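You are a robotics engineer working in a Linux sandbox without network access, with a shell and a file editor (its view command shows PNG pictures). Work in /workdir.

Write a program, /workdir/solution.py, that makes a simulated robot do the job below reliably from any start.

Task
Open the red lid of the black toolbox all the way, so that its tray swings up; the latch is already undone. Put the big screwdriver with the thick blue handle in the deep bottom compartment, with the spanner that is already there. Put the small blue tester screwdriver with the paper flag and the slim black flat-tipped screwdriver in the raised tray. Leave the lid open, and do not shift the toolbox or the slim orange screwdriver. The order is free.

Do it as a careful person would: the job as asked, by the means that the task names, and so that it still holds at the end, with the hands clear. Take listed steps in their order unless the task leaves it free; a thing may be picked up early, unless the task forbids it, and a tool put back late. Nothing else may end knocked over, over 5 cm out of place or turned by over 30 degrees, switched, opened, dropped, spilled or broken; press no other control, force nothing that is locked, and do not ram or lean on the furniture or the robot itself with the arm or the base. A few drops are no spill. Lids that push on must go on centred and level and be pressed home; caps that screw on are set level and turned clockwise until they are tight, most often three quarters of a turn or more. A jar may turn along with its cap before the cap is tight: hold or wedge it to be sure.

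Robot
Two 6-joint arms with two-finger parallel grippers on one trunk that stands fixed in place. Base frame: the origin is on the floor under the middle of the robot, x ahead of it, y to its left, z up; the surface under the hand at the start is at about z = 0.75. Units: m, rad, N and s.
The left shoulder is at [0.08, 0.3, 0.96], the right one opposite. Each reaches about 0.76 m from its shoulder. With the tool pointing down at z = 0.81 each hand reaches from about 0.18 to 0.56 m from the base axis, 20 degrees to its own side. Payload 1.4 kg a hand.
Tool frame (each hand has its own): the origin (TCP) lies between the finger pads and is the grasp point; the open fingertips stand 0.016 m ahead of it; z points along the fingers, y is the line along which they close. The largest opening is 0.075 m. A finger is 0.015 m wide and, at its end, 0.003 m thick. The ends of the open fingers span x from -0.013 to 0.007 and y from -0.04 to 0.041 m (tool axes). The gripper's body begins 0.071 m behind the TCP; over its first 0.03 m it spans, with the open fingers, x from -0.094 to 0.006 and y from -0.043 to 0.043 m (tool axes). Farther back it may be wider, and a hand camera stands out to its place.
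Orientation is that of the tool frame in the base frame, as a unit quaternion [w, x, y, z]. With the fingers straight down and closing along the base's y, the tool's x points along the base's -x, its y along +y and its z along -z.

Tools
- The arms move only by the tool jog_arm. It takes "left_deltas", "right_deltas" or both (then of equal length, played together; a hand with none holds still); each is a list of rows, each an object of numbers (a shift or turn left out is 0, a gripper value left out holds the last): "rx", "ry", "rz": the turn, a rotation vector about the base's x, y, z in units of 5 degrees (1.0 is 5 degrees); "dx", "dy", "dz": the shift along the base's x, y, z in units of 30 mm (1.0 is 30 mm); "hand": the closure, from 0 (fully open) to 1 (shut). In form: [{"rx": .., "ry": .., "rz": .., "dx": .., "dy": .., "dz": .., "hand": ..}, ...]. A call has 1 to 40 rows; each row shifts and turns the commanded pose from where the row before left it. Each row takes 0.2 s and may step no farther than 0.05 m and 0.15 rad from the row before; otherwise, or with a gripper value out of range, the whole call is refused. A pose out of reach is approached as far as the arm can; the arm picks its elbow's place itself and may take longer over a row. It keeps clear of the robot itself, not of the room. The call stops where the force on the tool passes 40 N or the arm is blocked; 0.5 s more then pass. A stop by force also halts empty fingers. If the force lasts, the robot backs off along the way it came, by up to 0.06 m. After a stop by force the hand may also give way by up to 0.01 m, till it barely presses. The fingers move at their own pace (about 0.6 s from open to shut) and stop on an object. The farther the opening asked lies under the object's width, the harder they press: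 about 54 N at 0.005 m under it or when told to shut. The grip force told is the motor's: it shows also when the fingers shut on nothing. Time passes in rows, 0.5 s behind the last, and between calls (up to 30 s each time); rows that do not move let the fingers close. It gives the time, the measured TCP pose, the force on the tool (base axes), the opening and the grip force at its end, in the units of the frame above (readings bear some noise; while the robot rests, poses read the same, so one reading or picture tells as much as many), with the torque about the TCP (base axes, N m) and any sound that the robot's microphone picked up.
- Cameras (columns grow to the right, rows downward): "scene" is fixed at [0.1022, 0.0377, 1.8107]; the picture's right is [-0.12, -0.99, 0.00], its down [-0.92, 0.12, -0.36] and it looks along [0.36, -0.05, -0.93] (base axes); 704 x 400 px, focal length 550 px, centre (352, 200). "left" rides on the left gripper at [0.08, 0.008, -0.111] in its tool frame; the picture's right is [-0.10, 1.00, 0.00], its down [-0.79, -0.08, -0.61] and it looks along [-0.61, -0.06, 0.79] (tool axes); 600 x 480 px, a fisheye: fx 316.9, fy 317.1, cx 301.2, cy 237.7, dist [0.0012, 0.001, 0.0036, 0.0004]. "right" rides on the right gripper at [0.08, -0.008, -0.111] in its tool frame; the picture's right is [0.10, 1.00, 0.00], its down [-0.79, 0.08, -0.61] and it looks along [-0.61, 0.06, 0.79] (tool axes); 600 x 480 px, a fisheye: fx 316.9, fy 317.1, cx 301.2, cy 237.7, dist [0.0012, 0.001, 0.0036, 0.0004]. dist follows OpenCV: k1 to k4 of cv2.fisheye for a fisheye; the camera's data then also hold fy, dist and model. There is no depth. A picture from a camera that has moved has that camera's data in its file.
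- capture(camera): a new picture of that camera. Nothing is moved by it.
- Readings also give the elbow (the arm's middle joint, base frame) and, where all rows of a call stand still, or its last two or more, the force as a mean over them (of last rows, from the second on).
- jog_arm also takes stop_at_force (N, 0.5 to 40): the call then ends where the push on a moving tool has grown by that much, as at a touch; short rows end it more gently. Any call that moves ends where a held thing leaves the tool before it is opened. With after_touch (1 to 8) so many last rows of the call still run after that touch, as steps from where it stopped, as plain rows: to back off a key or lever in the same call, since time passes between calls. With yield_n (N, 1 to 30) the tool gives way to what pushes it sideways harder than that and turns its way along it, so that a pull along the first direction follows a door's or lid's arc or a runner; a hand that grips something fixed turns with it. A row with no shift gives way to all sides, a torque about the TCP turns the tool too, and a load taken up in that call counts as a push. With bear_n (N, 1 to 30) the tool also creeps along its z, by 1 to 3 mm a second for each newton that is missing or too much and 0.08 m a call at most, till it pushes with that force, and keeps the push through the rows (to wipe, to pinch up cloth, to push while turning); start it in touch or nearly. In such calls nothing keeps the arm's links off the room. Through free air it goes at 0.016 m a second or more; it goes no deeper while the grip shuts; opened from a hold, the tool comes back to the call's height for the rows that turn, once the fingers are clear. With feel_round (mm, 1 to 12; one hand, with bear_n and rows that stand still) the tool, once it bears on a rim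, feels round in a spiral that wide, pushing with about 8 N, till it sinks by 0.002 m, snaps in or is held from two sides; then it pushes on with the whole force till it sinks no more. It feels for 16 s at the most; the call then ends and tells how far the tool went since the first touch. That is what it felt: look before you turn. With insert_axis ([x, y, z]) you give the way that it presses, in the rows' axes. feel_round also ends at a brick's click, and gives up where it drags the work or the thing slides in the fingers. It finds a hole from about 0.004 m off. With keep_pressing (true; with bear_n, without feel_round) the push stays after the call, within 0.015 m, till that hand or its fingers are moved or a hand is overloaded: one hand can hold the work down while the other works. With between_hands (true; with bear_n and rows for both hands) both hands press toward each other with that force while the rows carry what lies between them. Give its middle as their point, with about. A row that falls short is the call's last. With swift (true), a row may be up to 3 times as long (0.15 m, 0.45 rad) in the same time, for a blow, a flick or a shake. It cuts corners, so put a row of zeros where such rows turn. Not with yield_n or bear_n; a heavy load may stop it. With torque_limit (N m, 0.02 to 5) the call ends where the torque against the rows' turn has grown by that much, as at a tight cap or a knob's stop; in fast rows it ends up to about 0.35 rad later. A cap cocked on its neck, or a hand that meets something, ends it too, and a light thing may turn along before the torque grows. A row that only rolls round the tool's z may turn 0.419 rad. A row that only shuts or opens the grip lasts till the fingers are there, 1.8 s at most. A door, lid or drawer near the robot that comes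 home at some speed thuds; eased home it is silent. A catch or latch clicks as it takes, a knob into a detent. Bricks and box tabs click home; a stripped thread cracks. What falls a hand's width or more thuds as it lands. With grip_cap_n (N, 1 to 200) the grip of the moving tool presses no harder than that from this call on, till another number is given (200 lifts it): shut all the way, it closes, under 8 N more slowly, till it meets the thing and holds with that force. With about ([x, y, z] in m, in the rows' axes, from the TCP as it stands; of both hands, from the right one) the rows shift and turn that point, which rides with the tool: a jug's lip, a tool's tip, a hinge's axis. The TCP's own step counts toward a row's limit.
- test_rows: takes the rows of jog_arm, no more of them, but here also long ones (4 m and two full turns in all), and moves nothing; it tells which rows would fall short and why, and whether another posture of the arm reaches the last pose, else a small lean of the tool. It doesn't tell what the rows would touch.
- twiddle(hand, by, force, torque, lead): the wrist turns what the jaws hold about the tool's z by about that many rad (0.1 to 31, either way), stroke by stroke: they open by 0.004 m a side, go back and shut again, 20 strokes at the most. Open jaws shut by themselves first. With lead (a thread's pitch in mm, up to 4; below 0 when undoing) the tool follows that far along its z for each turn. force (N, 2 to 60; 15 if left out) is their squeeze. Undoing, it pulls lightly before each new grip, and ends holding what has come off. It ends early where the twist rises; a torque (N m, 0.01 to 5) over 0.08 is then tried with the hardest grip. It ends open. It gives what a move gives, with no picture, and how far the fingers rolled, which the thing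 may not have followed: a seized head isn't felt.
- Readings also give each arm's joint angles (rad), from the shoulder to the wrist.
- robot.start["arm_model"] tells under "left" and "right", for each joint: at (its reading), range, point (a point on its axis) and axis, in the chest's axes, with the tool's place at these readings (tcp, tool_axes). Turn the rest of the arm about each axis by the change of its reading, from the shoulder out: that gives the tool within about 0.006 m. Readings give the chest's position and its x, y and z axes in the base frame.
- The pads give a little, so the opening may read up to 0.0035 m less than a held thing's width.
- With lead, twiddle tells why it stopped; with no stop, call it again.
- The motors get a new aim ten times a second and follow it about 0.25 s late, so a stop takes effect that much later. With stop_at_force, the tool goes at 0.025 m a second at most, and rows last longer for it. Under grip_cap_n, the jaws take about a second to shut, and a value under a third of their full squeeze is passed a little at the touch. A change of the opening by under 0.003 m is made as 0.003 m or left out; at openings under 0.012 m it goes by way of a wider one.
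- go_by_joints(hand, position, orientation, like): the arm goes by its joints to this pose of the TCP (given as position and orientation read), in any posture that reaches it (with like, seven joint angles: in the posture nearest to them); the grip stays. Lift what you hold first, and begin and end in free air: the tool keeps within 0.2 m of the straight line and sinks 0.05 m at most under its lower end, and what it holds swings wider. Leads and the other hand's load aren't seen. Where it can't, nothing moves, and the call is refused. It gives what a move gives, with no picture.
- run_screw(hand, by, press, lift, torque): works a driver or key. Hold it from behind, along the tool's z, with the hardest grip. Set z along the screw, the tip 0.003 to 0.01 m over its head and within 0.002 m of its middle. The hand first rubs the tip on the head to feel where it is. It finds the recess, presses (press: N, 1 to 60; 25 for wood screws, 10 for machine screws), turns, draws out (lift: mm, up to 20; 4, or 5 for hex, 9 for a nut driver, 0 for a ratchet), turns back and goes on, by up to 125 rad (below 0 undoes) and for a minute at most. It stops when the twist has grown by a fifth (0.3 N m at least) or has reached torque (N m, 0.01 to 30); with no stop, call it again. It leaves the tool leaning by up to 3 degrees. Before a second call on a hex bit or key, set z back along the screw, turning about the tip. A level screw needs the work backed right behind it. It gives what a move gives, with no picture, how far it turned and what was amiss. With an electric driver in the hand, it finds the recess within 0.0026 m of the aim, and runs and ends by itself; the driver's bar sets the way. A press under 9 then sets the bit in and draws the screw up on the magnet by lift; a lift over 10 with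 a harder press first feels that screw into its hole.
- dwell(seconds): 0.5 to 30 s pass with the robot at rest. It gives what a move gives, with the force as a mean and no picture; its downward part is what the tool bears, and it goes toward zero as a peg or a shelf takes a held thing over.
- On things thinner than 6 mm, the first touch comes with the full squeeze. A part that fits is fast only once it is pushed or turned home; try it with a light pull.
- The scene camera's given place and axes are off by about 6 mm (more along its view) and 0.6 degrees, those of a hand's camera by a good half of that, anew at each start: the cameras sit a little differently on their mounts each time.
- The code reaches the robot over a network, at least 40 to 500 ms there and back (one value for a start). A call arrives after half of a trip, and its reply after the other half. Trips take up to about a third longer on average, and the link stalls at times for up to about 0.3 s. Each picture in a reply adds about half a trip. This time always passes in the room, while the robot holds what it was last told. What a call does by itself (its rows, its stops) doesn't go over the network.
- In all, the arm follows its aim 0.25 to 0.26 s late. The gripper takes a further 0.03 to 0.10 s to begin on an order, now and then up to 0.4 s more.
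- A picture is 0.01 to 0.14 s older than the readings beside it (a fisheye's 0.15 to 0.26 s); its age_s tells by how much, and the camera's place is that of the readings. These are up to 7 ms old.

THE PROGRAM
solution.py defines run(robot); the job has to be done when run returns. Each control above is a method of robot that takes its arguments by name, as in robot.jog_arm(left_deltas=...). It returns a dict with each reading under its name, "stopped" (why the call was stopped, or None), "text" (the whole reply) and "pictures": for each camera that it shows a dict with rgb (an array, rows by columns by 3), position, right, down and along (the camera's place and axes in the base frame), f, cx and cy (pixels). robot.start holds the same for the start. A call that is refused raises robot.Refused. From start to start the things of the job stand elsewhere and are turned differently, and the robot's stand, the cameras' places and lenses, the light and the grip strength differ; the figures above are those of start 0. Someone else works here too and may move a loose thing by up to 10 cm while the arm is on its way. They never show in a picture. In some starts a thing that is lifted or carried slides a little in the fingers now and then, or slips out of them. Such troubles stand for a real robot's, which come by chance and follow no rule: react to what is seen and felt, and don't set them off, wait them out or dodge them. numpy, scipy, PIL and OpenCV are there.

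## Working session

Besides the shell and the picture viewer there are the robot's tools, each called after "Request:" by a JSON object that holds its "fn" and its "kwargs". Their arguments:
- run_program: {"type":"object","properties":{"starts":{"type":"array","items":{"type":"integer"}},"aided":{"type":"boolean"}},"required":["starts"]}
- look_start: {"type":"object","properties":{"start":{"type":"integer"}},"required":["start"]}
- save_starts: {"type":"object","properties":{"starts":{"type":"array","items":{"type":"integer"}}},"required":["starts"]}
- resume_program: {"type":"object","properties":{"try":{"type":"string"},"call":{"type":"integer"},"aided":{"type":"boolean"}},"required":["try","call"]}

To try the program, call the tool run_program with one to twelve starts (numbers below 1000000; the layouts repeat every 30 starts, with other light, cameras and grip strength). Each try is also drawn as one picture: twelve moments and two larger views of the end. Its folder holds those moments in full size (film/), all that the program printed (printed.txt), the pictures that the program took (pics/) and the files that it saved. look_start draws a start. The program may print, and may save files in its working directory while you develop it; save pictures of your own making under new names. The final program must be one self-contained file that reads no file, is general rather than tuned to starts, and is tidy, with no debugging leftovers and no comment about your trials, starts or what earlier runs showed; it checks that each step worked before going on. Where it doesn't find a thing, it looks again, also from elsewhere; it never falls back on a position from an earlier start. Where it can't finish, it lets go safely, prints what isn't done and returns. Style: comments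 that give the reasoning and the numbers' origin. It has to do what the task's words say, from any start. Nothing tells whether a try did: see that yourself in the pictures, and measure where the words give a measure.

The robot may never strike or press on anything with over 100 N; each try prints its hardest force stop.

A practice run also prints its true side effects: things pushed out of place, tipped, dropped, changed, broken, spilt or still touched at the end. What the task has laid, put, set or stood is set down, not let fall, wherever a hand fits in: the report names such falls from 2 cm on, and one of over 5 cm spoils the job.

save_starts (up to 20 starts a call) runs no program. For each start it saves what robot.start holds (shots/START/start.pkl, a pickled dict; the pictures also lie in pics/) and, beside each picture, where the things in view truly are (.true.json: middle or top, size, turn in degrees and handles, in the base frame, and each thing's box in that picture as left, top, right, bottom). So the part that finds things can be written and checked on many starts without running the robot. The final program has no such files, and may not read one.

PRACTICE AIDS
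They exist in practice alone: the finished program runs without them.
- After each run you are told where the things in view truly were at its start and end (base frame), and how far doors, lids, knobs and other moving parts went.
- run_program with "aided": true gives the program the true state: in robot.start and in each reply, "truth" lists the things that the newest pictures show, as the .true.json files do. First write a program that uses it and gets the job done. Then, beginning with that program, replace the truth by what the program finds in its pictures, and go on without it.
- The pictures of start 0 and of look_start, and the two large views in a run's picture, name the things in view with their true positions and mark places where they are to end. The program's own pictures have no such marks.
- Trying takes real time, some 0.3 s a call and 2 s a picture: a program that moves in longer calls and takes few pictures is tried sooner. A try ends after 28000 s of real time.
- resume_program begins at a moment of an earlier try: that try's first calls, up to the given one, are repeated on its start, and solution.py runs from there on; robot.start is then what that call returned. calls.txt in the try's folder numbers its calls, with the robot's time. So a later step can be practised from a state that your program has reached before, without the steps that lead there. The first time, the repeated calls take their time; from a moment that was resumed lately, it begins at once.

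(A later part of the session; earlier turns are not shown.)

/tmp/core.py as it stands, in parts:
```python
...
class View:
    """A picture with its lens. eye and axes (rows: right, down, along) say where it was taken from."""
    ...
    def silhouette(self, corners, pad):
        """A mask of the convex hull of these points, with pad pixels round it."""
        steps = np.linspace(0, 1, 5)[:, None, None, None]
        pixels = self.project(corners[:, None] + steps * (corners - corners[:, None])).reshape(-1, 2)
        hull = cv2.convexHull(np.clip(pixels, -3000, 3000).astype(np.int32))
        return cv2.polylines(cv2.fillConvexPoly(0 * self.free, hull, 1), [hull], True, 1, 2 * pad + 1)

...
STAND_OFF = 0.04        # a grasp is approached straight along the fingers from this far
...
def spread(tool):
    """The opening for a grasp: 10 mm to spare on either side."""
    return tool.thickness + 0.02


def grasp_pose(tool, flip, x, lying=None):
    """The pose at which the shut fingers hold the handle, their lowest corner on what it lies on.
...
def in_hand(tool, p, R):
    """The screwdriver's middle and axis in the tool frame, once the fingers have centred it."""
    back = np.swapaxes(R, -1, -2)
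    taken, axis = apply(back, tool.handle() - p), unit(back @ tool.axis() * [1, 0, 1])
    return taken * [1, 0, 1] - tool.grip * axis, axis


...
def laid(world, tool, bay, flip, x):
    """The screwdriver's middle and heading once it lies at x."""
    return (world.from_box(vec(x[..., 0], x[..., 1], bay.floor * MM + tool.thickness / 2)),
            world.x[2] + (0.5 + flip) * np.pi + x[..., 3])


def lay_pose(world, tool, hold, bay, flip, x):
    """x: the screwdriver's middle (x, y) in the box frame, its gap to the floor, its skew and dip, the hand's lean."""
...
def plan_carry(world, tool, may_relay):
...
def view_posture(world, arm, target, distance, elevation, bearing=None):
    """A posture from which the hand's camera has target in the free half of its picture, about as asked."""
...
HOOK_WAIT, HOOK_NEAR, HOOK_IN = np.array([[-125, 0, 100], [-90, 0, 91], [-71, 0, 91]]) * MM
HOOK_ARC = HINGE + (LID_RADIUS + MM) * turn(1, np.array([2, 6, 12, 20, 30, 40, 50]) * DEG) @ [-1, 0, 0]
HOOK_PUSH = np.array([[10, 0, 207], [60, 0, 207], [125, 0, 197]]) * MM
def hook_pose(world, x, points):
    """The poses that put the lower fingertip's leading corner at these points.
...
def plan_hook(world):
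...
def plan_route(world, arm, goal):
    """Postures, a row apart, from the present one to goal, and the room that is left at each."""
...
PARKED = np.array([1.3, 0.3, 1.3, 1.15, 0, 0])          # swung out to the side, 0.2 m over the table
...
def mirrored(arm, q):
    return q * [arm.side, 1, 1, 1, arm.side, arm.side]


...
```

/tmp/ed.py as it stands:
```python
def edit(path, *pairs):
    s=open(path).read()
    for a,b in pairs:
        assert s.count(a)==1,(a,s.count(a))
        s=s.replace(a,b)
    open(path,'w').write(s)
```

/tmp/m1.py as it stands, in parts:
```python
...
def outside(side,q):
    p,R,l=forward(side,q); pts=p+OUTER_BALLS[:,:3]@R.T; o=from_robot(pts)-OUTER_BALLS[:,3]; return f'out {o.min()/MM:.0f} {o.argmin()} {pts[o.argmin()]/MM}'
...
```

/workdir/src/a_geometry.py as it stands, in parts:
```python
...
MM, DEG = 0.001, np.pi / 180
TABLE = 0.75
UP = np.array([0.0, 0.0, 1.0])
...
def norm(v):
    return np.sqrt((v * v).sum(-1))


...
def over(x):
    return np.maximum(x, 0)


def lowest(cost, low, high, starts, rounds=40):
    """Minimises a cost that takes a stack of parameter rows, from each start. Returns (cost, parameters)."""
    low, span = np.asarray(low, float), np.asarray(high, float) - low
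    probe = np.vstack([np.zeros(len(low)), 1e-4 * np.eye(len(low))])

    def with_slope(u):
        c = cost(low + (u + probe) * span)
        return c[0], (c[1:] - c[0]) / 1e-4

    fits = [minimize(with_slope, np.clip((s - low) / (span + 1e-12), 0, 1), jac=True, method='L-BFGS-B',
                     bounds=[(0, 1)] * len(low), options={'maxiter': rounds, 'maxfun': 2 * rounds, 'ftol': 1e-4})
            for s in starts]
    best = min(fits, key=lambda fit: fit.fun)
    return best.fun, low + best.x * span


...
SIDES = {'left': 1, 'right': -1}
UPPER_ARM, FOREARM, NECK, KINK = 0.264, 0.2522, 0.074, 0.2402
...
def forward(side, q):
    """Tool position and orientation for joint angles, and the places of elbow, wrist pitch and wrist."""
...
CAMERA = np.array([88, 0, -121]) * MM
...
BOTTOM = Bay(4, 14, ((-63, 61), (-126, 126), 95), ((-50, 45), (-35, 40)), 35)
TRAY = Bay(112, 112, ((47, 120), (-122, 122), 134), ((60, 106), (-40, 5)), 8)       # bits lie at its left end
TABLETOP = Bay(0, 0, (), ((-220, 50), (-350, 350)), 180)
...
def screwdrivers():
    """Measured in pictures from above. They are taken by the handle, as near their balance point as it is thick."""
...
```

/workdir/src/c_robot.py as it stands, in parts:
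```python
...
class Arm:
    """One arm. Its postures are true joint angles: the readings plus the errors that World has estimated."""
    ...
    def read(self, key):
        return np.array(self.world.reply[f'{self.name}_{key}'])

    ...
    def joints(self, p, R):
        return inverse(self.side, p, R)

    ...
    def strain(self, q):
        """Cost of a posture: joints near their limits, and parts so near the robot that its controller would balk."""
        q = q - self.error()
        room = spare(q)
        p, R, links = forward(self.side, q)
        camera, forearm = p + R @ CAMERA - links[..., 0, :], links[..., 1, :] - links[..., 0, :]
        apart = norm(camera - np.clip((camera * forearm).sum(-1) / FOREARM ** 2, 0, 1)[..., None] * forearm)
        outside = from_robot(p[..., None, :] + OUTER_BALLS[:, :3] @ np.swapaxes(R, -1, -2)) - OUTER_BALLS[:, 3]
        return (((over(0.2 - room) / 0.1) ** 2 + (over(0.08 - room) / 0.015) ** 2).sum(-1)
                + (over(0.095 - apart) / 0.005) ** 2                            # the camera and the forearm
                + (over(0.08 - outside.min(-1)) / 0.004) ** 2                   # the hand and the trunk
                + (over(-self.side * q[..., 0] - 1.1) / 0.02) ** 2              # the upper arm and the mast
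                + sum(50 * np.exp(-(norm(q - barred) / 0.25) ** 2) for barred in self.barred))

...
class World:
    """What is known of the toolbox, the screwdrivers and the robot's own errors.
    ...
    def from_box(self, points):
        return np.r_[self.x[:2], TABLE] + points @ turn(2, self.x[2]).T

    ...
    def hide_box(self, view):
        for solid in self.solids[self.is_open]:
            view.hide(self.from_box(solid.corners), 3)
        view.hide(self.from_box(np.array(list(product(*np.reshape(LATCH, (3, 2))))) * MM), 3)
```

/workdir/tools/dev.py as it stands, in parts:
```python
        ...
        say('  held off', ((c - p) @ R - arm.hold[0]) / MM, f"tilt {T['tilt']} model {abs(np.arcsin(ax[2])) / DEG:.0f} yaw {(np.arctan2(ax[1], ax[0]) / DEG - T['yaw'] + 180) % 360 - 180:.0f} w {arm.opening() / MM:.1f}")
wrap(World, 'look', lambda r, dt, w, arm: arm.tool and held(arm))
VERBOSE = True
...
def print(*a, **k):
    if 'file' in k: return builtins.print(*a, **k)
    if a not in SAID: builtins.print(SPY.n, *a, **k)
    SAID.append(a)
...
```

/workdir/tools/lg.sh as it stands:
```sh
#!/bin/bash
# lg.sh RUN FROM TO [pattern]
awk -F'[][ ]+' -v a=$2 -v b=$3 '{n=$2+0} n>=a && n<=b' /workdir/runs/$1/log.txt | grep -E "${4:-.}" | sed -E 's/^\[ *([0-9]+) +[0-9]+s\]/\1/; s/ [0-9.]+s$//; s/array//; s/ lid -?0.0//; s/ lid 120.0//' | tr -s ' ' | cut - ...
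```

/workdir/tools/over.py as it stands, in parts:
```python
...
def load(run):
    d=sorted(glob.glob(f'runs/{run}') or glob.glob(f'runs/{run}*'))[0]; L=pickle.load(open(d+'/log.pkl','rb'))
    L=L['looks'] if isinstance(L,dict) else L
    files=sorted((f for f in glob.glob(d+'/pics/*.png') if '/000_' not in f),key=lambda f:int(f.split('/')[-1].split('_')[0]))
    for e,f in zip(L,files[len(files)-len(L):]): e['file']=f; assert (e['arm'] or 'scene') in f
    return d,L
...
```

Request:
{"fn": "run_program", "kwargs": {"starts": [31,37,48,32,3,4,5,8], "aided": true}}

```text
start 31: the program ran to its end; ended at 28 s after 14 calls; force stops 0; side effects: toolbox lid was not taken as far as it goes; picture: runs/021_start31/film.png
truly, at the start (base frame, m): toolbox lid middle [0.416, -0.1, 0.871], turned to -0.0 degrees (shut 0.0, open 120.0); big cross-head screwdriver middle [0.327, 0.176, 0.76], turned -90.0 degrees; mains tester screwdriver middle [0.395, -0.35, 0.756], turned 0.0 degrees; toolbox tray inside top [0.423, -0.125, 0.834], turned -90.0 degrees; slim flat screwdriver middle [0.543, 0.21, 0.755], turned -88.0 degrees; tester flag label middle [0.413, -0.37, 0.754], turned to 4.0 degrees (shut 0.0, open 170.0); toolbox handle middle [0.445, -0.1, 0.88], turned to -0.0 degrees (shut 0.0, open 90.0); toolbox latch middle [0.339, -0.1, 0.81], turned to 160.0 degrees (shut 0.0, open 160.0); toolbox middle [0.413, -0.1, 0.797], turned -90.0 degrees; slim cross-head screwdriver middle [0.485, -0.5, 0.755], turned 0.0 degrees
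truly, at the end (base frame, m): toolbox lid middle [0.416, -0.1, 0.871], turned to -0.0 degrees (shut 0.0, open 120.0); big cross-head screwdriver middle [0.327, 0.176, 0.76], turned -90.0 degrees; mains tester screwdriver middle [0.395, -0.35, 0.756], turned 0.0 degrees; toolbox tray inside top [0.423, -0.125, 0.834], turned -90.0 degrees; slim flat screwdriver middle [0.543, 0.21, 0.755], turned -88.0 degrees; slim cross-head screwdriver middle [0.485, -0.5, 0.755], turned 0.0 degrees; tester flag label middle [0.413, -0.37, 0.754], turned to 4.0 degrees (shut 0.0, open 170.0)
truly, parts that move: toolbox lid turns from 0 (shut) to 120 (open) degrees: -0 at the start, -0 to -0 on the way, -0 at the end; tester flag label turns from 0 (shut) to 170 (open) degrees: 4 at the start, 4 to 4 on the way, 4 at the end; toolbox handle turns from 0 (shut) to 90 (open) degrees: -0 at the start, -0 to -0 on the way, -0 at the end; toolbox latch turns from 0 (shut) to 160 (open) degrees: 160 at the start, 160 to 160 on the way, 160 at the end
8 Setback: the lid is out of reach.
14 Not done: the lid is not open; the big blue screwdriver was not seen in its place; the slim black screwdriver was not seen in its place; the blue tester was not seen in its place.
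14 END cpu 17

start 37: the program ran to its end; ended at 30 s after 14 calls; force stops 0; side effects: toolbox lid was not taken as far as it goes; picture: runs/021_start37/film.png
truly, at the start (base frame, m): toolbox lid middle [0.589, -0.195, 0.871], turned to -0.0 degrees (shut 0.0, open 120.0); big cross-head screwdriver middle [0.532, 0.174, 0.76], turned 93.0 degrees; mains tester screwdriver middle [0.54, -0.452, 0.756], turned -171.0 degrees; toolbox tray inside top [0.596, -0.22, 0.834], turned -90.0 degrees; slim flat screwdriver middle [0.67, 0.035, 0.755], turned 29.0 degrees; toolbox latch middle [0.512, -0.195, 0.81], turned to 160.0 degrees (shut 0.0, open 160.0); tester flag label middle [0.519, -0.435, 0.754], turned to 4.0 degrees (shut 0.0, open 170.0); toolbox middle [0.586, -0.195, 0.797], turned -90.0 degrees; toolbox handle middle [0.618, -0.195, 0.88], turned to -0.0 degrees (shut 0.0, open 90.0); slim cross-head screwdriver middle [0.658, -0.595, 0.755], turned 0.0 degrees
truly, at the end (base frame, m): toolbox lid middle [0.589, -0.195, 0.871], turned to -0.0 degrees (shut 0.0, open 120.0); big cross-head screwdriver middle [0.532, 0.174, 0.76], turned 93.0 degrees; mains tester screwdriver middle [0.54, -0.452, 0.756], turned -171.0 degrees; toolbox tray inside top [0.596, -0.22, 0.834], turned -90.0 degrees; slim flat screwdriver middle [0.67, 0.035, 0.755], turned 29.0 degrees; toolbox latch middle [0.512, -0.195, 0.81], turned to 160.0 degrees (shut 0.0, open 160.0); toolbox handle middle [0.618, -0.195, 0.88], turned to -0.0 degrees (shut 0.0, open 90.0); toolbox middle [0.586, -0.195, 0.797], turned -90.0 degrees; tester flag label middle [0.519, -0.435, 0.754], turned to 4.0 degrees (shut 0.0, open 170.0)
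truly, parts that move: toolbox lid turns from 0 (shut) to 120 (open) degrees: -0 at the start, -0 to -0 on the way, -0 at the end; toolbox latch turns from 0 (shut) to 160 (open) degrees: 160 at the start, 160 to 160 on the way, 160 at the end; tester flag label turns from 0 (shut) to 170 (open) degrees: 4 at the start, 4 to 4 on the way, 4 at the end; toolbox handle turns from 0 (shut) to 90 (open) degrees: -0 at the start, -0 to -0 on the way, -0 at the end
14 Traceback (most recent call last):
  File "solution.py", line 1603, in run
    _run(SPY)
    ~~~~^^^^^
  File "solution.py", line 1479, in run
    if not next_step(world):
           ~~~~~~~~~^^^^^^^
  File "solution.py", line 1450, in next_step
    open_lid(world)
    ~~~~~~~~^^^^^^^
  File "solution.py", line 1344, in open_lid
    if not world.look(arm, 60).fits:                # so close, only the front of the box is in view
           ~~~~~~~~~~^^^^^^^^^
  File "solution.py", line 1528, in g
    after(r, time.process_time() - t0, *a, **k)
    ~~~~~^^^^^^^^^^^^^^^^^^^^^^^^^^^^^^^^^^^^^^
TypeError: <lambda>() takes 4 positional arguments but 5 were given

14 END cpu 5

start 48: the program ran to its end; ended at 29 s after 13 calls; force stops 0; side effects: toolbox lid was not taken as far as it goes; picture: runs/021_start48/film.png
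truly, at the start (base frame, m): toolbox lid middle [0.489, -0.225, 0.871], turned to -0.0 degrees (shut 0.0, open 120.0); big cross-head screwdriver middle [0.397, 0.171, 0.76], turned 169.0 degrees; mains tester screwdriver middle [0.444, -0.442, 0.756], turned 0.0 degrees; slim flat screwdriver middle [0.56, 0.074, 0.755], turned 76.0 degrees; toolbox latch middle [0.412, -0.225, 0.81], turned to 160.0 degrees (shut 0.0, open 160.0); toolbox handle middle [0.518, -0.225, 0.88], turned to -0.0 degrees (shut 0.0, open 90.0); toolbox middle [0.486, -0.225, 0.797], turned -90.0 degrees; tester flag label middle [0.462, -0.462, 0.754], turned to 4.0 degrees (shut 0.0, open 170.0); slim cross-head screwdriver middle [0.558, -0.625, 0.755], turned 0.0 degrees; right cable port cover middle [0.75, -0.399, 0.738], turned -90.0 degrees
truly, at the end (base frame, m): toolbox lid middle [0.489, -0.225, 0.871], turned to -0.0 degrees (shut 0.0, open 120.0); big cross-head screwdriver middle [0.397, 0.171, 0.76], turned 169.0 degrees; mains tester screwdriver middle [0.444, -0.442, 0.756], turned 0.0 degrees; toolbox tray inside top [0.496, -0.25, 0.834], turned -90.0 degrees; slim flat screwdriver middle [0.56, 0.074, 0.755], turned 76.0 degrees; toolbox latch middle [0.412, -0.225, 0.81], turned to 160.0 degrees (shut 0.0, open 160.0); toolbox handle middle [0.518, -0.225, 0.88], turned to -0.0 degrees (shut 0.0, open 90.0); toolbox middle [0.486, -0.225, 0.797], turned -90.0 degrees; tester flag label middle [0.462, -0.462, 0.754], turned to 4.0 degrees (shut 0.0, open 170.0)
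truly, parts that move: toolbox lid turns from 0 (shut) to 120 (open) degrees: -0 at the start, -0 to -0 on the way, -0 at the end; toolbox latch turns from 0 (shut) to 160 (open) degrees: 160 at the start, 160 to 160 on the way, 160 at the end; toolbox handle turns from 0 (shut) to 90 (open) degrees: -0 at the start, -0 to -0 on the way, -0 at the end; tester flag label turns from 0 (shut) to 170 (open) degrees: 4 at the start, 4 to 4 on the way, 4 at the end
13 Traceback (most recent call last):
  File "solution.py", line 1603, in run
    _run(SPY)
    ~~~~^^^^^
  File "solution.py", line 1479, in run
    if not next_step(world):
           ~~~~~~~~~^^^^^^^
  File "solution.py", line 1450, in next_step
    open_lid(world)
    ~~~~~~~~^^^^^^^
  File "solution.py", line 1344, in open_lid
    if not world.look(arm, 60).fits:                # so close, only the front of the box is in view
           ~~~~~~~~~~^^^^^^^^^
  File "solution.py", line 1528, in g
    after(r, time.process_time() - t0, *a, **k)
    ~~~~~^^^^^^^^^^^^^^^^^^^^^^^^^^^^^^^^^^^^^^
TypeError: <lambda>() takes 4 positional arguments but 5 were given

13 END cpu 6

start 32: the program ran to its end; ended at 35 s after 14 calls; force stops 0; side effects: toolbox lid was not taken as far as it goes; picture: runs/021_start32/film.png
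truly, at the start (base frame, m): toolbox lid middle [0.489, -0.215, 0.871], turned to -0.0 degrees (shut 0.0, open 120.0); big cross-head screwdriver middle [0.425, 0.024, 0.76], turned 56.0 degrees; mains tester screwdriver middle [0.445, -0.466, 0.756], turned -118.0 degrees; slim flat screwdriver middle [0.519, 0.077, 0.755], turned 82.0 degrees; toolbox latch middle [0.412, -0.215, 0.81], turned to 160.0 degrees (shut 0.0, open 160.0); toolbox handle middle [0.518, -0.215, 0.88], turned to -0.0 degrees (shut 0.0, open 90.0); toolbox middle [0.486, -0.215, 0.797], turned -90.0 degrees; tester flag label middle [0.419, -0.473, 0.754], turned to 4.0 degrees (shut 0.0, open 170.0); slim cross-head screwdriver middle [0.558, -0.615, 0.755], turned 0.0 degrees; right cable port cover middle [0.75, -0.399, 0.738], turned -90.0 degrees
truly, at the end (base frame, m): toolbox lid middle [0.489, -0.215, 0.871], turned to -0.0 degrees (shut 0.0, open 120.0); big cross-head screwdriver middle [0.425, 0.024, 0.76], turned 56.0 degrees; mains tester screwdriver middle [0.445, -0.466, 0.756], turned -118.0 degrees; toolbox tray inside top [0.496, -0.24, 0.834], turned -90.0 degrees; slim flat screwdriver middle [0.519, 0.077, 0.755], turned 82.0 degrees; toolbox latch middle [0.412, -0.215, 0.81], turned to 160.0 degrees (shut 0.0, open 160.0); toolbox handle middle [0.518, -0.215, 0.88], turned to -0.0 degrees (shut 0.0, open 90.0); toolbox middle [0.486, -0.215, 0.797], turned -90.0 degrees; tester flag label middle [0.419, -0.473, 0.754], turned to 4.0 degrees (shut 0.0, open 170.0)
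truly, parts that move: toolbox lid turns from 0 (shut) to 120 (open) degrees: -0 at the start, -0 to -0 on the way, -0 at the end; toolbox latch turns from 0 (shut) to 160 (open) degrees: 160 at the start, 160 to 160 on the way, 160 at the end; toolbox handle turns from 0 (shut) to 90 (open) degrees: -0 at the start, -0 to -0 on the way, -0 at the end; tester flag label turns from 0 (shut) to 170 (open) degrees: 4 at the start, 4 to 4 on the way, 4 at the end
14 Traceback (most recent call last):
  File "solution.py", line 1603, in run
    _run(SPY)
    ~~~~^^^^^
  File "solution.py", line 1479, in run
    if not next_step(world):
           ~~~~~~~~~^^^^^^^
  File "solution.py", line 1450, in next_step
    open_lid(world)
    ~~~~~~~~^^^^^^^
  File "solution.py", line 1344, in open_lid
    if not world.look(arm, 60).fits:                # so close, only the front of the box is in view
           ~~~~~~~~~~^^^^^^^^^
  File "solution.py", line 1528, in g
    after(r, time.process_time() - t0, *a, **k)
    ~~~~~^^^^^^^^^^^^^^^^^^^^^^^^^^^^^^^^^^^^^^
TypeError: <lambda>() takes 4 positional arguments but 5 were given

14 END cpu 6

start 3: the program ran to its end; ended at 32 s after 14 calls; force stops 0; side effects: toolbox lid was not taken as far as it goes; picture: runs/021_start3/film.png
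truly, at the start (base frame, m): toolbox lid middle [0.459, -0.05, 0.871], turned to -0.0 degrees (shut 0.0, open 120.0); big cross-head screwdriver middle [0.37, 0.226, 0.76], turned -90.0 degrees; mains tester screwdriver middle [0.567, -0.282, 0.756], turned 11.0 degrees; toolbox tray inside top [0.466, -0.075, 0.834], turned -90.0 degrees; slim flat screwdriver middle [0.488, 0.252, 0.755], turned 38.0 degrees; slim cross-head screwdriver middle [0.528, -0.45, 0.755], turned 0.0 degrees; tester flag label middle [0.589, -0.298, 0.754], turned to 4.0 degrees (shut 0.0, open 170.0); toolbox latch middle [0.382, -0.05, 0.81], turned to 160.0 degrees (shut 0.0, open 160.0); toolbox handle middle [0.488, -0.05, 0.88], turned to -0.0 degrees (shut 0.0, open 90.0); toolbox middle [0.456, -0.05, 0.797], turned -90.0 degrees; right cable port cover middle [0.8, -0.399, 0.738], turned -90.0 degrees
truly, at the end (base frame, m): toolbox lid middle [0.459, -0.05, 0.871], turned to -0.0 degrees (shut 0.0, open 120.0); big cross-head screwdriver middle [0.37, 0.226, 0.76], turned -90.0 degrees; mains tester screwdriver middle [0.567, -0.282, 0.756], turned 11.0 degrees; toolbox tray inside top [0.466, -0.075, 0.834], turned -90.0 degrees; slim flat screwdriver middle [0.488, 0.252, 0.755], turned 38.0 degrees; toolbox latch middle [0.382, -0.05, 0.81], turned to 160.0 degrees (shut 0.0, open 160.0); toolbox handle middle [0.488, -0.05, 0.88], turned to -0.0 degrees (shut 0.0, open 90.0); toolbox middle [0.456, -0.05, 0.797], turned -90.0 degrees; tester flag label middle [0.589, -0.298, 0.754], turned to 4.0 degrees (shut 0.0, open 170.0)
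truly, parts that move: toolbox lid turns from 0 (shut) to 120 (open) degrees: -0 at the start, -0 to -0 on the way, -0 at the end; tester flag label turns from 0 (shut) to 170 (open) degrees: 4 at the start, 4 to 4 on the way, 4 at the end; toolbox latch turns from 0 (shut) to 160 (open) degrees: 160 at the start, 160 to 160 on the way, 160 at the end; toolbox handle turns from 0 (shut) to 90 (open) degrees: -0 at the start, -0 to -0 on the way, -0 at the end
14 Traceback (most recent call last):
  File "solution.py", line 1603, in run
    _run(SPY)
    ~~~~^^^^^
  File "solution.py", line 1479, in run
    if not next_step(world):
           ~~~~~~~~~^^^^^^^
  File "solution.py", line 1450, in next_step
    open_lid(world)
    ~~~~~~~~^^^^^^^
  File "solution.py", line 1344, in open_lid
    if not world.look(arm, 60).fits:                # so close, only the front of the box is in view
           ~~~~~~~~~~^^^^^^^^^
  File "solution.py", line 1528, in g
    after(r, time.process_time() - t0, *a, **k)
    ~~~~~^^^^^^^^^^^^^^^^^^^^^^^^^^^^^^^^^^^^^^
TypeError: <lambda>() takes 4 positional arguments but 5 were given

14 END cpu 5

start 4: the program ran to its end; ended at 31 s after 14 calls; force stops 0; side effects: toolbox lid was not taken as far as it goes; picture: runs/021_start4/film.png
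truly, at the start (base frame, m): toolbox lid middle [0.539, -0.077, 0.871], turned to -0.0 degrees (shut 0.0, open 120.0); big cross-head screwdriver middle [0.452, 0.332, 0.76], turned -90.0 degrees; mains tester screwdriver middle [0.596, -0.416, 0.756], turned 165.0 degrees; slim flat screwdriver middle [0.636, 0.252, 0.755], turned -18.0 degrees; tester flag label middle [0.583, -0.392, 0.754], turned to 4.0 degrees (shut 0.0, open 170.0); toolbox latch middle [0.462, -0.077, 0.81], turned to 160.0 degrees (shut 0.0, open 160.0); toolbox handle middle [0.568, -0.077, 0.88], turned to -0.0 degrees (shut 0.0, open 90.0); toolbox middle [0.536, -0.077, 0.797], turned -90.0 degrees; slim cross-head screwdriver middle [0.608, -0.477, 0.755], turned 0.0 degrees; right cable port cover middle [0.8, -0.349, 0.738], turned -90.0 degrees
truly, at the end (base frame, m): toolbox lid middle [0.539, -0.077, 0.871], turned to -0.0 degrees (shut 0.0, open 120.0); big cross-head screwdriver middle [0.452, 0.332, 0.76], turned -90.0 degrees; mains tester screwdriver middle [0.596, -0.416, 0.756], turned 165.0 degrees; slim flat screwdriver middle [0.636, 0.252, 0.755], turned -18.0 degrees; toolbox latch middle [0.462, -0.077, 0.81], turned to 160.0 degrees (shut 0.0, open 160.0); toolbox handle middle [0.568, -0.077, 0.88], turned to -0.0 degrees (shut 0.0, open 90.0); toolbox middle [0.536, -0.077, 0.797], turned -90.0 degrees; tester flag label middle [0.583, -0.392, 0.754], turned to 4.0 degrees (shut 0.0, open 170.0)
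truly, parts that move: toolbox lid turns from 0 (shut) to 120 (open) degrees: -0 at the start, -0 to -0 on the way, -0 at the end; tester flag label turns from 0 (shut) to 170 (open) degrees: 4 at the start, 4 to 4 on the way, 4 at the end; toolbox latch turns from 0 (shut) to 160 (open) degrees: 160 at the start, 160 to 160 on the way, 160 at the end; toolbox handle turns from 0 (shut) to 90 (open) degrees: -0 at the start, -0 to -0 on the way, -0 at the end
14 Traceback (most recent call last):
  File "solution.py", line 1603, in run
    _run(SPY)
    ~~~~^^^^^
  File "solution.py", line 1479, in run
    if not next_step(world):
           ~~~~~~~~~^^^^^^^
  File "solution.py", line 1450, in next_step
    open_lid(world)
    ~~~~~~~~^^^^^^^
  File "solution.py", line 1344, in open_lid
    if not world.look(arm, 60).fits:                # so close, only the front of the box is in view
           ~~~~~~~~~~^^^^^^^^^
  File "solution.py", line 1528, in g
    after(r, time.process_time() - t0, *a, **k)
    ~~~~~^^^^^^^^^^^^^^^^^^^^^^^^^^^^^^^^^^^^^^
TypeError: <lambda>() takes 4 positional arguments but 5 were given

14 END cpu 5

start 5: the program ran to its end; ended at 34 s after 13 calls; force stops 0; side effects: toolbox lid was not taken as far as it goes; picture: runs/021_start5/film.png
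truly, at the start (base frame, m): toolbox lid middle [0.455, -0.05, 0.871], turned to -0.0 degrees (shut 0.0, open 120.0); big cross-head screwdriver middle [0.366, 0.226, 0.76], turned -90.0 degrees; mains tester screwdriver middle [0.539, -0.399, 0.756], turned 164.0 degrees; toolbox tray inside top [0.462, -0.075, 0.834], turned -90.0 degrees; slim flat screwdriver middle [0.576, 0.219, 0.755], turned -92.0 degrees; tester flag label middle [0.527, -0.374, 0.754], turned to 4.0 degrees (shut 0.0, open 170.0); slim cross-head screwdriver middle [0.524, -0.45, 0.755], turned 0.0 degrees; toolbox latch middle [0.378, -0.05, 0.81], turned to 160.0 degrees (shut 0.0, open 160.0); toolbox handle middle [0.484, -0.05, 0.88], turned to -0.0 degrees (shut 0.0, open 90.0); toolbox middle [0.452, -0.05, 0.797], turned -90.0 degrees; right cable port cover middle [0.8, -0.399, 0.738], turned -90.0 degrees
truly, at the end (base frame, m): toolbox lid middle [0.455, -0.05, 0.871], turned to -0.0 degrees (shut 0.0, open 120.0); big cross-head screwdriver middle [0.366, 0.226, 0.76], turned -90.0 degrees; mains tester screwdriver middle [0.539, -0.399, 0.756], turned 164.0 degrees; toolbox tray inside top [0.462, -0.075, 0.834], turned -90.0 degrees; slim flat screwdriver middle [0.576, 0.219, 0.755], turned -92.0 degrees; toolbox latch middle [0.378, -0.05, 0.81], turned to 160.0 degrees (shut 0.0, open 160.0); toolbox handle middle [0.484, -0.05, 0.88], turned to -0.0 degrees (shut 0.0, open 90.0); toolbox middle [0.452, -0.05, 0.797], turned -90.0 degrees; tester flag label middle [0.527, -0.374, 0.754], turned to 4.0 degrees (shut 0.0, open 170.0)
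truly, parts that move: toolbox lid turns from 0 (shut) to 120 (open) degrees: -0 at the start, -0 to -0 on the way, -0 at the end; tester flag label turns from 0 (shut) to 170 (open) degrees: 4 at the start, 4 to 4 on the way, 4 at the end; toolbox latch turns from 0 (shut) to 160 (open) degrees: 160 at the start, 160 to 160 on the way, 160 at the end; toolbox handle turns from 0 (shut) to 90 (open) degrees: -0 at the start, -0 to -0 on the way, -0 at the end
13 Traceback (most recent call last):
  File "solution.py", line 1603, in run
    _run(SPY)
    ~~~~^^^^^
  File "solution.py", line 1479, in run
    if not next_step(world):
           ~~~~~~~~~^^^^^^^
  File "solution.py", line 1450, in next_step
    open_lid(world)
    ~~~~~~~~^^^^^^^
  File "solution.py", line 1344, in open_lid
    if not world.look(arm, 60).fits:                # so close, only the front of the box is in view
           ~~~~~~~~~~^^^^^^^^^
  File "solution.py", line 1528, in g
    after(r, time.process_time() - t0, *a, **k)
    ~~~~~^^^^^^^^^^^^^^^^^^^^^^^^^^^^^^^^^^^^^^
TypeError: <lambda>() takes 4 positional arguments but 5 were given

13 END cpu 6

start 8: the program ran to its end; ended at 37 s after 15 calls; force stops 0; side effects: toolbox lid was not taken as far as it goes; picture: runs/021_start8/film.png
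truly, at the start (base frame, m): toolbox lid middle [0.539, -0.037, 0.871], turned to -0.0 degrees (shut 0.0, open 120.0); big cross-head screwdriver middle [0.471, 0.254, 0.76], turned 156.0 degrees; mains tester screwdriver middle [0.628, -0.273, 0.756], turned 55.0 degrees; toolbox tray inside top [0.546, -0.062, 0.834], turned -90.0 degrees; slim flat screwdriver middle [0.551, 0.154, 0.755], turned -31.0 degrees; slim cross-head screwdriver middle [0.608, -0.437, 0.755], turned 0.0 degrees; toolbox latch middle [0.462, -0.037, 0.81], turned to 160.0 degrees (shut 0.0, open 160.0); tester flag label middle [0.655, -0.269, 0.754], turned to 4.0 degrees (shut 0.0, open 170.0); toolbox handle middle [0.568, -0.037, 0.88], turned to -0.0 degrees (shut 0.0, open 90.0); toolbox middle [0.536, -0.037, 0.797], turned -90.0 degrees; right cable port cover middle [0.8, -0.349, 0.738], turned -90.0 degrees
truly, at the end (base frame, m): toolbox lid middle [0.539, -0.037, 0.871], turned to -0.0 degrees (shut 0.0, open 120.0); big cross-head screwdriver middle [0.471, 0.254, 0.76], turned 156.0 degrees; mains tester screwdriver middle [0.628, -0.273, 0.756], turned 55.0 degrees; toolbox tray inside top [0.546, -0.062, 0.834], turned -90.0 degrees; slim flat screwdriver middle [0.551, 0.154, 0.755], turned -31.0 degrees; toolbox latch middle [0.462, -0.037, 0.81], turned to 160.0 degrees (shut 0.0, open 160.0); toolbox handle middle [0.568, -0.037, 0.88], turned to -0.0 degrees (shut 0.0, open 90.0); toolbox middle [0.536, -0.037, 0.797], turned -90.0 degrees; tester flag label middle [0.655, -0.269, 0.754], turned to 4.0 degrees (shut 0.0, open 170.0)
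truly, parts that move: toolbox lid turns from 0 (shut) to 120 (open) degrees: -0 at the start, -0 to -0 on the way, -0 at the end; toolbox latch turns from 0 (shut) to 160 (open) degrees: 160 at the start, 160 to 160 on the way, 160 at the end; tester flag label turns from 0 (shut) to 170 (open) degrees: 4 at the start, 4 to 4 on the way, 4 at the end; toolbox handle turns from 0 (shut) to 90 (open) degrees: -0 at the start, -0 to -0 on the way, -0 at the end
15 Traceback (most recent call last):
  File "solution.py", line 1603, in run
    _run(SPY)
    ~~~~^^^^^
  File "solution.py", line 1479, in run
    if not next_step(world):
           ~~~~~~~~~^^^^^^^
  File "solution.py", line 1450, in next_step
    open_lid(world)
    ~~~~~~~~^^^^^^^
  File "solution.py", line 1344, in open_lid
    if not world.look(arm, 60).fits:                # so close, only the front of the box is in view
           ~~~~~~~~~~^^^^^^^^^
  File "solution.py", line 1528, in g
    after(r, time.process_time() - t0, *a, **k)
    ~~~~~^^^^^^^^^^^^^^^^^^^^^^^^^^^^^^^^^^^^^^
TypeError: <lambda>() takes 4 positional arguments but 5 were given

15 END cpu 5
```

```bash
cd /workdir; sed -i "s/lambda r, dt, w, arm: arm.tool and held(arm)/lambda r, dt, w, arm, *a: arm.tool and held(arm)/" tools/dev.py; cat > /tmp/s1.py <<'E'
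import sys; sys.path.insert(0,'tools')
from over import *
np.set_printoptions(precision=2)
for d in sorted(glob.glob('runs/01[67]_*')):
    M=pickle.load(open(d+'/log.pkl','rb'))['moves']; last=None
    for m in M:
        s=SIDES[m['arm']]
        if 'after' in m and -s*m['after'][0]>1.05:
            if last is not None and norm(last-m['after'])<0.15: continue
            last=m['after']; p,R,l=forward(s,m['after'])
            print(d[5:],m['n'],m['arm'],m['after'],'elbow',l[0],'wrist',l[1],'ok' if 'target' in m else 'MID/FAIL')
E
OMP_NUM_THREADS=1 python3 /tmp/s1.py | head -30; tools/lg.sh 017_start18 0 100 'SETB|PLAN|HOOK' | head; cat tools/plans.py
```

```text
017_start1 12 right [ 1.3   0.39  2.5  -0.94 -1.25  1.  ] elbow [ 0.09 -0.18  1.2 ] wrist [ 0.11 -0.12  0.96] ok
017_start1 14 right [ 1.17  0.52  2.47 -1.2  -1.15  1.16] elbow [ 0.12 -0.16  1.19] wrist [ 0.13 -0.13  0.94] ok
017_start1 19 left [-1.19  0.43  0.84  1.34  0.46  1.24] elbow [0.11 0.18 1.2 ] wrist [ 0.2  -0.05  1.27] ok
017_start1 28 right [ 1.31  0.41  2.45 -0.89 -1.27  0.97] elbow [ 0.09 -0.18  1.2 ] wrist [ 0.11 -0.11  0.96] ok
017_start1 30 right [ 1.19  0.53  2.43 -1.15 -1.16  1.14] elbow [ 0.12 -0.16  1.19] wrist [ 0.13 -0.12  0.94] ok
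017_start1 37 right [ 1.13  0.44  2.41 -1.07 -1.1   1.17] elbow [ 0.12 -0.18  1.2 ] wrist [ 0.15 -0.11  0.96] ok
017_start1 39 right [ 1.1   0.28  2.39 -0.92 -1.08  1.21] elbow [ 0.1  -0.22  1.21] wrist [ 0.15 -0.11  0.99] ok
017_start1 40 right [ 1.06  0.19  2.35 -0.81 -1.04  1.24] elbow [ 0.09 -0.24  1.22] wrist [ 0.16 -0.11  1.01] ok
017_start1 46 right [ 1.06  0.04  2.28 -0.62 -1.04  1.25] elbow [ 0.08 -0.27  1.22] wrist [ 0.17 -0.11  1.05] ok
017_start1 49 left [-1.15  0.5   0.75  1.34  0.45  1.21] elbow [0.12 0.17 1.19] wrist [ 0.22 -0.05  1.27] ok
017_start18 9 left [-1.08  0.68  0.6   1.04  0.38  1.61] elbow [0.15 0.14 1.16] wrist [ 0.26 -0.08  1.24] ok
017_start18 12 left [-1.33  1.06  1.29 -1.02  1.23  1.58] elbow [0.12 0.06 1.09] wrist [ 0.16 -0.12  0.91] MID/FAIL
017_start18 22 left [-1.1   0.63  0.66  1.02  0.38  1.58] elbow [0.14 0.14 1.17] wrist [ 0.25 -0.07  1.24] ok
017_start18 25 left [-1.33  1.04  1.34 -0.94  1.25  1.72] elbow [0.12 0.06 1.09] wrist [ 0.16 -0.11  0.91] ok
017_start18 49 left [-1.24  1.01  1.27 -0.89  1.18  1.68] elbow [0.14 0.07 1.1 ] wrist [ 0.2  -0.11  0.94] ok
017_start18 52 left [-1.18  0.9   1.19 -0.7   1.12  1.67] elbow [0.15 0.09 1.12] wrist [ 0.23 -0.11  1.  ] ok
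017_start18 54 left [-1.09  0.93  1.06 -0.64  1.01  1.65] elbow [0.17 0.09 1.12] wrist [ 0.27 -0.11  1.01] ok
017_start18 57 left [-1.2   0.85  1.21 -0.68  1.13  1.67] elbow [0.14 0.1  1.13] wrist [ 0.22 -0.11  1.01] ok
017_start18 61 left [-1.11  0.64  0.61  1.06  0.4   1.6 ] elbow [0.14 0.14 1.17] wrist [ 0.25 -0.07  1.25] ok
017_start18 64 left [-1.33  1.01  1.37 -0.95  1.25  1.74] elbow [0.12 0.06 1.1 ] wrist [ 0.16 -0.1   0.92] ok
017_start18 84 left [-1.25  1.08  1.29 -0.97  1.18  1.7 ] elbow [0.14 0.06 1.08] wrist [ 0.19 -0.11  0.9 ] ok
017_start18 89 left [-1.22  0.96  1.27 -0.84  1.14  1.68] elbow [0.14 0.08 1.11] wrist [ 0.21 -0.11  0.95] ok
017_start18 91 left [-1.18  0.89  1.2  -0.71  1.1   1.67] elbow [0.15 0.09 1.13] wrist [ 0.23 -0.11  1.  ] ok
017_start18 93 left [-1.09  0.93  1.06 -0.63  1.    1.65] elbow [0.17 0.1  1.12] wrist [ 0.27 -0.11  1.02] ok
017_start18 96 left [-1.2   0.84  1.22 -0.67  1.12  1.68] elbow [0.14 0.1  1.14] wrist [ 0.22 -0.11  1.02] ok
017_start2 9 left [-1.08  0.66  0.61  1.09  0.38  1.52] elbow [0.15 0.14 1.17] wrist [ 0.26 -0.07  1.24] ok
017_start2 12 left [-1.28  1.    1.42 -0.91  1.21  1.7 ] elbow [0.13 0.07 1.1 ] wrist [ 0.18 -0.09  0.91] ok
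017_start2 17 left [-1.23  1.09  1.32 -0.93  1.16  1.66] elbow [0.15 0.06 1.08] wrist [ 0.2 -0.1  0.9] ok
017_start2 24 left [-1.18  0.97  1.29 -0.79  1.11  1.66] elbow [0.15 0.08 1.11] wrist [ 0.23 -0.1   0.95] ok
017_start2 26 left [-1.13  0.9   1.21 -0.65  1.06  1.65] elbow [0.16 0.09 1.12] wrist [ 0.25 -0.1   0.99] ok
8 HOOK left [ -2.5 -18.7 90. -90. ]
12 SETBACK the left arm did not get where it was sent
15 PLAN the big blue screwdriver: right cost 5.9 flips 11 grasp [19.7 16.4 0.2] bottom [-15.5 3.2 11.7 1.4 4.1 -0.9]
19 SETBACK the right hand does not see the toolbox as expected
21 HOOK left [ -2.7 -15.2 87.8 -90. ]
60 HOOK left [ -3.4 -13.7 87.5 -90. ]
99 PLAN the big blue screwdriver: right cost 6.2 flips 11 grasp [20. 16. 0.9] bottom [-16.9 7.7 11.2 -3.2 6.3 -2.2]
"""plans.py LAYOUT...: plans the job offline from the true places"""
import sys,pickle,time
exec(open('/tmp/core.py').read())
np.set_printoptions(precision=0,suppress=True,linewidth=200)
L=pickle.load(open('tools/L.pkl','rb'))
NAMES=['big cross-head screwdriver','slim flat screwdriver','mains tester screwdriver','slim cross-head screwdriver']
class Robot: start=pickle.load(open('shots/0/start.pkl','rb'))
w=World(Robot); Q={}
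Arm.posture=lambda a: Q[a.name]; W={}
Arm.opening=lambda a: W[a.name]
def route(arm,goal,ignore=None):
    t0=time.time()
    try: q,room=plan_route(w,arm,goal,ignore); r=f'{len(q)}/{room.min()/MM:.0f}/{room[len(room)//4:-len(room)//4].min()/MM:.0f}/{time.time()-t0:.0f}s'
    except Setback: r='NOROUTE'
    Q[arm.name]=goal; return r
def setup(s):
    w.x[:]=0; w.x[:2]=L[s]['toolbox lid']['centre'][:2]; w.tools=screwdrivers(); w.is_open=False
    for t,n in zip(w.tools,NAMES): t.middle=np.r_[L[s][n]['centre'][:2],TABLE+t.thickness/2]; t.heading=L[s][n]['yaw']*DEG
    for a in w.arms: Q[a.name]=parked(a); W[a.name]=0.075; a.tool=None
if __name__=='__main__':
  for s in map(int,sys.argv[1:]):
    setup(s)
    try:
        arm,x=plan_hook(w); p,R=hook_pose(w,x,np.array([HOOK_WAIT,HOOK_IN,HOOK_ARC[-1],HOOK_PUSH[-1]]))
        q=arm.joints(p,R); v=view_posture(w, arm, w.from_box(0.08 * UP), 0.38, 45*DEG, 0)
        route(arm,v[1]); out=f'{s:2d} {arm.name[0]} {x[:3]/DEG} {arm.strain(q).sum():.0f} {route(arm,q[0])}'
    except Setback as e: out=f'{s:2d} HOOK {e}'
    w.is_open=True
    for t in w.tools[:3]:
        for k in range(3):
            for a in w.arms: Q[a.name]=parked(a)
            try: pl=plan_carry(w,t,k<2)
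            except Setback as e: out+=f'\n    {e}'; break
            arm=pl.arm; W[arm.name]=spread(t); p,R=grasp_pose(t,pl.grasp_flip,pl.grasp)
            r1=route(arm,arm.joints(p-STAND_OFF*R[:,2],R)); arm.tool,arm.hold=t,in_hand(t,p,R); W[arm.name]=t.thickness
            P,R2=lay_pose(w,t,arm.hold,pl.bay,pl.lay_flip,pl.lay); r2=route(arm,arm.joints(P,R2)); arm.tool=None
            t.middle,t.heading=laid(w,t,pl.bay,pl.lay_flip,pl.lay); t.stowed=pl.bay!='table'
            out+=f' |{t.name[4:7]} {arm.name[0]}{pl.bay[:3]} {pl.cost:.0f} {r2}'+(' NOROUTE1' if r1=='NOROUTE' else '')
            if t.stowed: break
    print(out,flush=True)
```

```bash
cd /workdir; python3 - <<'E'
exec(open('/tmp/ed.py').read())
edit('src/c_robot.py',
("""        camera, forearm = p + R @ CAMERA - links[..., 0, :], links[..., 1, :] - links[..., 0, :]
        apart = norm(camera - np.clip((camera * forearm).sum(-1) / FOREARM ** 2, 0, 1)[..., None] * forearm)
""","""        elbow, wrist = links[..., 0, :], links[..., 1, :]
"""),
("""                + (over(0.095 - apart) / 0.005) ** 2                            # the camera and the forearm
                + (over(0.08 - outside.min(-1)) / 0.004) ** 2                   # the hand and the trunk
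                + (over(-self.side * q[..., 0] - 1.1) / 0.02) ** 2              # the upper arm and the mast
""","""                + (over(0.095 - from_segment(p + R @ CAMERA, elbow, wrist)) / 0.005) ** 2       # camera and forearm
                + (over(0.155 - from_segment(0, elbow[..., :2], wrist[..., :2])) / 0.006) ** 2  # mast and forearm
                + (over(0.08 - outside.min(-1)) / 0.004) ** 2                                   # hand and trunk
"""))
edit('src/a_geometry.py',
("def lowest(cost","""def from_segment(point, a, b):
    share = np.clip(((point - a) * (b - a)).sum(-1) / (norm(b - a) ** 2 + 1e-12), 0, 1)
    return norm(a + share[..., None] * (b - a) - point)


def lowest(cost"""))
E
tools/build.sh dev
cat > tools/plans.py <<'E'
"""plans.py [hook] LAYOUT...: plans the job offline from the true places"""
import sys,pickle,time
exec(open('/tmp/core.py').read())
np.set_printoptions(precision=0,suppress=True,linewidth=200)
L=pickle.load(open('tools/L.pkl','rb'))
NAMES=['big cross-head screwdriver','slim flat screwdriver','mains tester screwdriver','slim cross-head screwdriver']
BAY={BOTTOM:'bot',TRAY:'tra',TABLETOP:'tab'}
class Robot: start=pickle.load(open('shots/0/start.pkl','rb'))
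w=World(Robot); Q={}
Arm.posture=lambda a: Q[a.name]; W={}
Arm.opening=lambda a: W[a.name]
def route(arm,goal):
    t0=time.time()
    try: q,room=plan_route(w,arm,goal); r=f'{len(q)}/{room.min()/MM:.0f}/{room[len(room)//4:-len(room)//4].min()/MM:.0f}'
    except Setback: r='NOROUTE'
    Q[arm.name]=goal; return r
def setup(s):
    w.x[:]=0; w.x[:2]=L[s]['toolbox lid']['centre'][:2]; w.tools=screwdrivers(); w.is_open=False
    for t,n in zip(w.tools,NAMES): t.middle=np.r_[L[s][n]['centre'][:2],TABLE+t.thickness/2]; t.heading=L[s][n]['yaw']*DEG; t.bay=TABLETOP
    for a in w.arms: Q[a.name]=mirrored(a,PARKED); W[a.name]=0.075; a.tool=None
    v=View(pickle.load(open(f'shots/{s}/start.pkl','rb'))['pictures']['scene'],None); w.is_open=True; w.hide_box(v); w.is_open=False
    v.free&=v.silhouette(np.array([[x,y,TABLE] for x in (.26,.9) for y in (-.7,.7)]),0)
    v.inland=cv2.distanceTransform(v.free,cv2.DIST_L2,3); w.overview=v
def carry(t):
    out=''
    for k in range(3):
        for a in w.arms: Q[a.name]=mirrored(a,PARKED)
        try: pl=plan_carry(w,t,k<2)
        except Setback as e: return out+f' |NOWAY {t.name[4:7]}'
        arm=pl.arm; W[arm.name]=spread(t); p,R=grasp_pose(t,pl.grasp_flip,pl.grasp)
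        r1=route(arm,arm.joints(p-STAND_OFF*R[:,2],R)); arm.tool,arm.hold=t,in_hand(t,p,R); W[arm.name]=t.thickness; t.bay=None
        P,R2=lay_pose(w,t,arm.hold,pl.bay,pl.lay_flip,pl.lay); r2=route(arm,arm.joints(P,R2)); arm.tool=None
        t.middle,t.heading=laid(w,t,pl.bay,pl.lay_flip,pl.lay); t.bay=pl.bay
        out+=f' |{t.name[4:7]} {arm.name[0]}{BAY[pl.bay]} {pl.cost:.0f} {r2}'+(' NOROUTE1' if r1=='NOROUTE' else '')
        if t.bay!=TABLETOP: break
    return out
if __name__=='__main__':
  only=sys.argv[1]=='hook'
  for s in map(int,sys.argv[1+only:]):
    setup(s)
    try:
        arm,x=plan_hook(w); p,R=hook_pose(w,x,np.array([HOOK_WAIT,HOOK_IN,HOOK_ARC[-1],HOOK_PUSH[-1]]))
        q=arm.joints(p,R); v=view_posture(w, arm, w.from_box(0.08 * UP), 0.38, 45*DEG, 0); l=forward(arm.side,q)[2]
        route(arm,v[1]); out=f'{s:2d} {arm.name[0]} {x[:3]/DEG} {arm.strain(q).sum():.0f} mast {from_segment(0,l[:,0,:2],l[:,1,:2]).min()/MM:.0f} {route(arm,q[0])}'
    except Setback as e: out=f'{s:2d} HOOK {e}'
    w.is_open=True
    if not only:
        for t in w.tools[:3]: out+=carry(t)
    print(out,flush=True)
E
OMP_NUM_THREADS=1 python3 tools/plans.py hook $(seq 0 29) | paste - - | tr -s ' '
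```

```text
 0 l [-0. -0. 87.] 0 mast 179 22/34/40	 1 r [-0. 15. 82.] 7 mast 159 20/34/39
 2 l [-17. -12. 87.] 0 mast 153 12/34/40	 3 r [-1. -0. 84.] 0 mast 155 21/34/39
 4 l [-0. 0. 87.] 0 mast 191 17/34/40	 5 l [-5. -0. 84.] 0 mast 154 19/34/39
 6 r [-9. -0. 83.] 0 mast 267 20/34/40	 7 r [-11. 0. 81.] 0 mast 281 20/34/39
 8 l [-0. -0. 87.] 0 mast 178 22/34/40	 9 l [ 0. 0. 87.] 0 mast 156 21/34/40
10 r [-0. -0. 87.] 0 mast 179 23/34/39	11 l [-0. -0. 87.] 0 mast 170 22/34/40
12 l [-0. -0. 87.] 0 mast 190 21/34/39	13 l [-0. 0. 87.] 0 mast 217 17/34/40
14 r [-0. -0. 87.] 0 mast 183 22/34/39	15 r [-0. -0. 87.] 0 mast 177 15/34/40
16 l [-12. 0. 86.] 0 mast 153 13/34/40	17 l [-0. 0. 87.] 0 mast 220 17/34/40
18 l [-18. -16. 87.] 0 mast 153 12/34/40	19 r [ 0. -1. 85.] 0 mast 292 17/34/39
20 l [-15. -7. 87.] 0 mast 153 13/34/40	21 l [-0. -0. 87.] 0 mast 159 21/34/40
22 r [-1. -0. 87.] 0 mast 227 17/34/39	23 r [ 0. 4. 86.] 0 mast 271 22/34/40
24 r [-27. -0. 80.] 0 mast 299 19/34/40	25 l [ 0. -1. 87.] 0 mast 219 16/34/40
26 r [-0. 9. 88.] 0 mast 212 15/34/39	27 l [-0. 0. 87.] 0 mast 192 16/34/39
28 r [-0. -0. 87.] 0 mast 222 22/34/39	29 r [-0. -0. 87.] 0 mast 180 22/34/40
```

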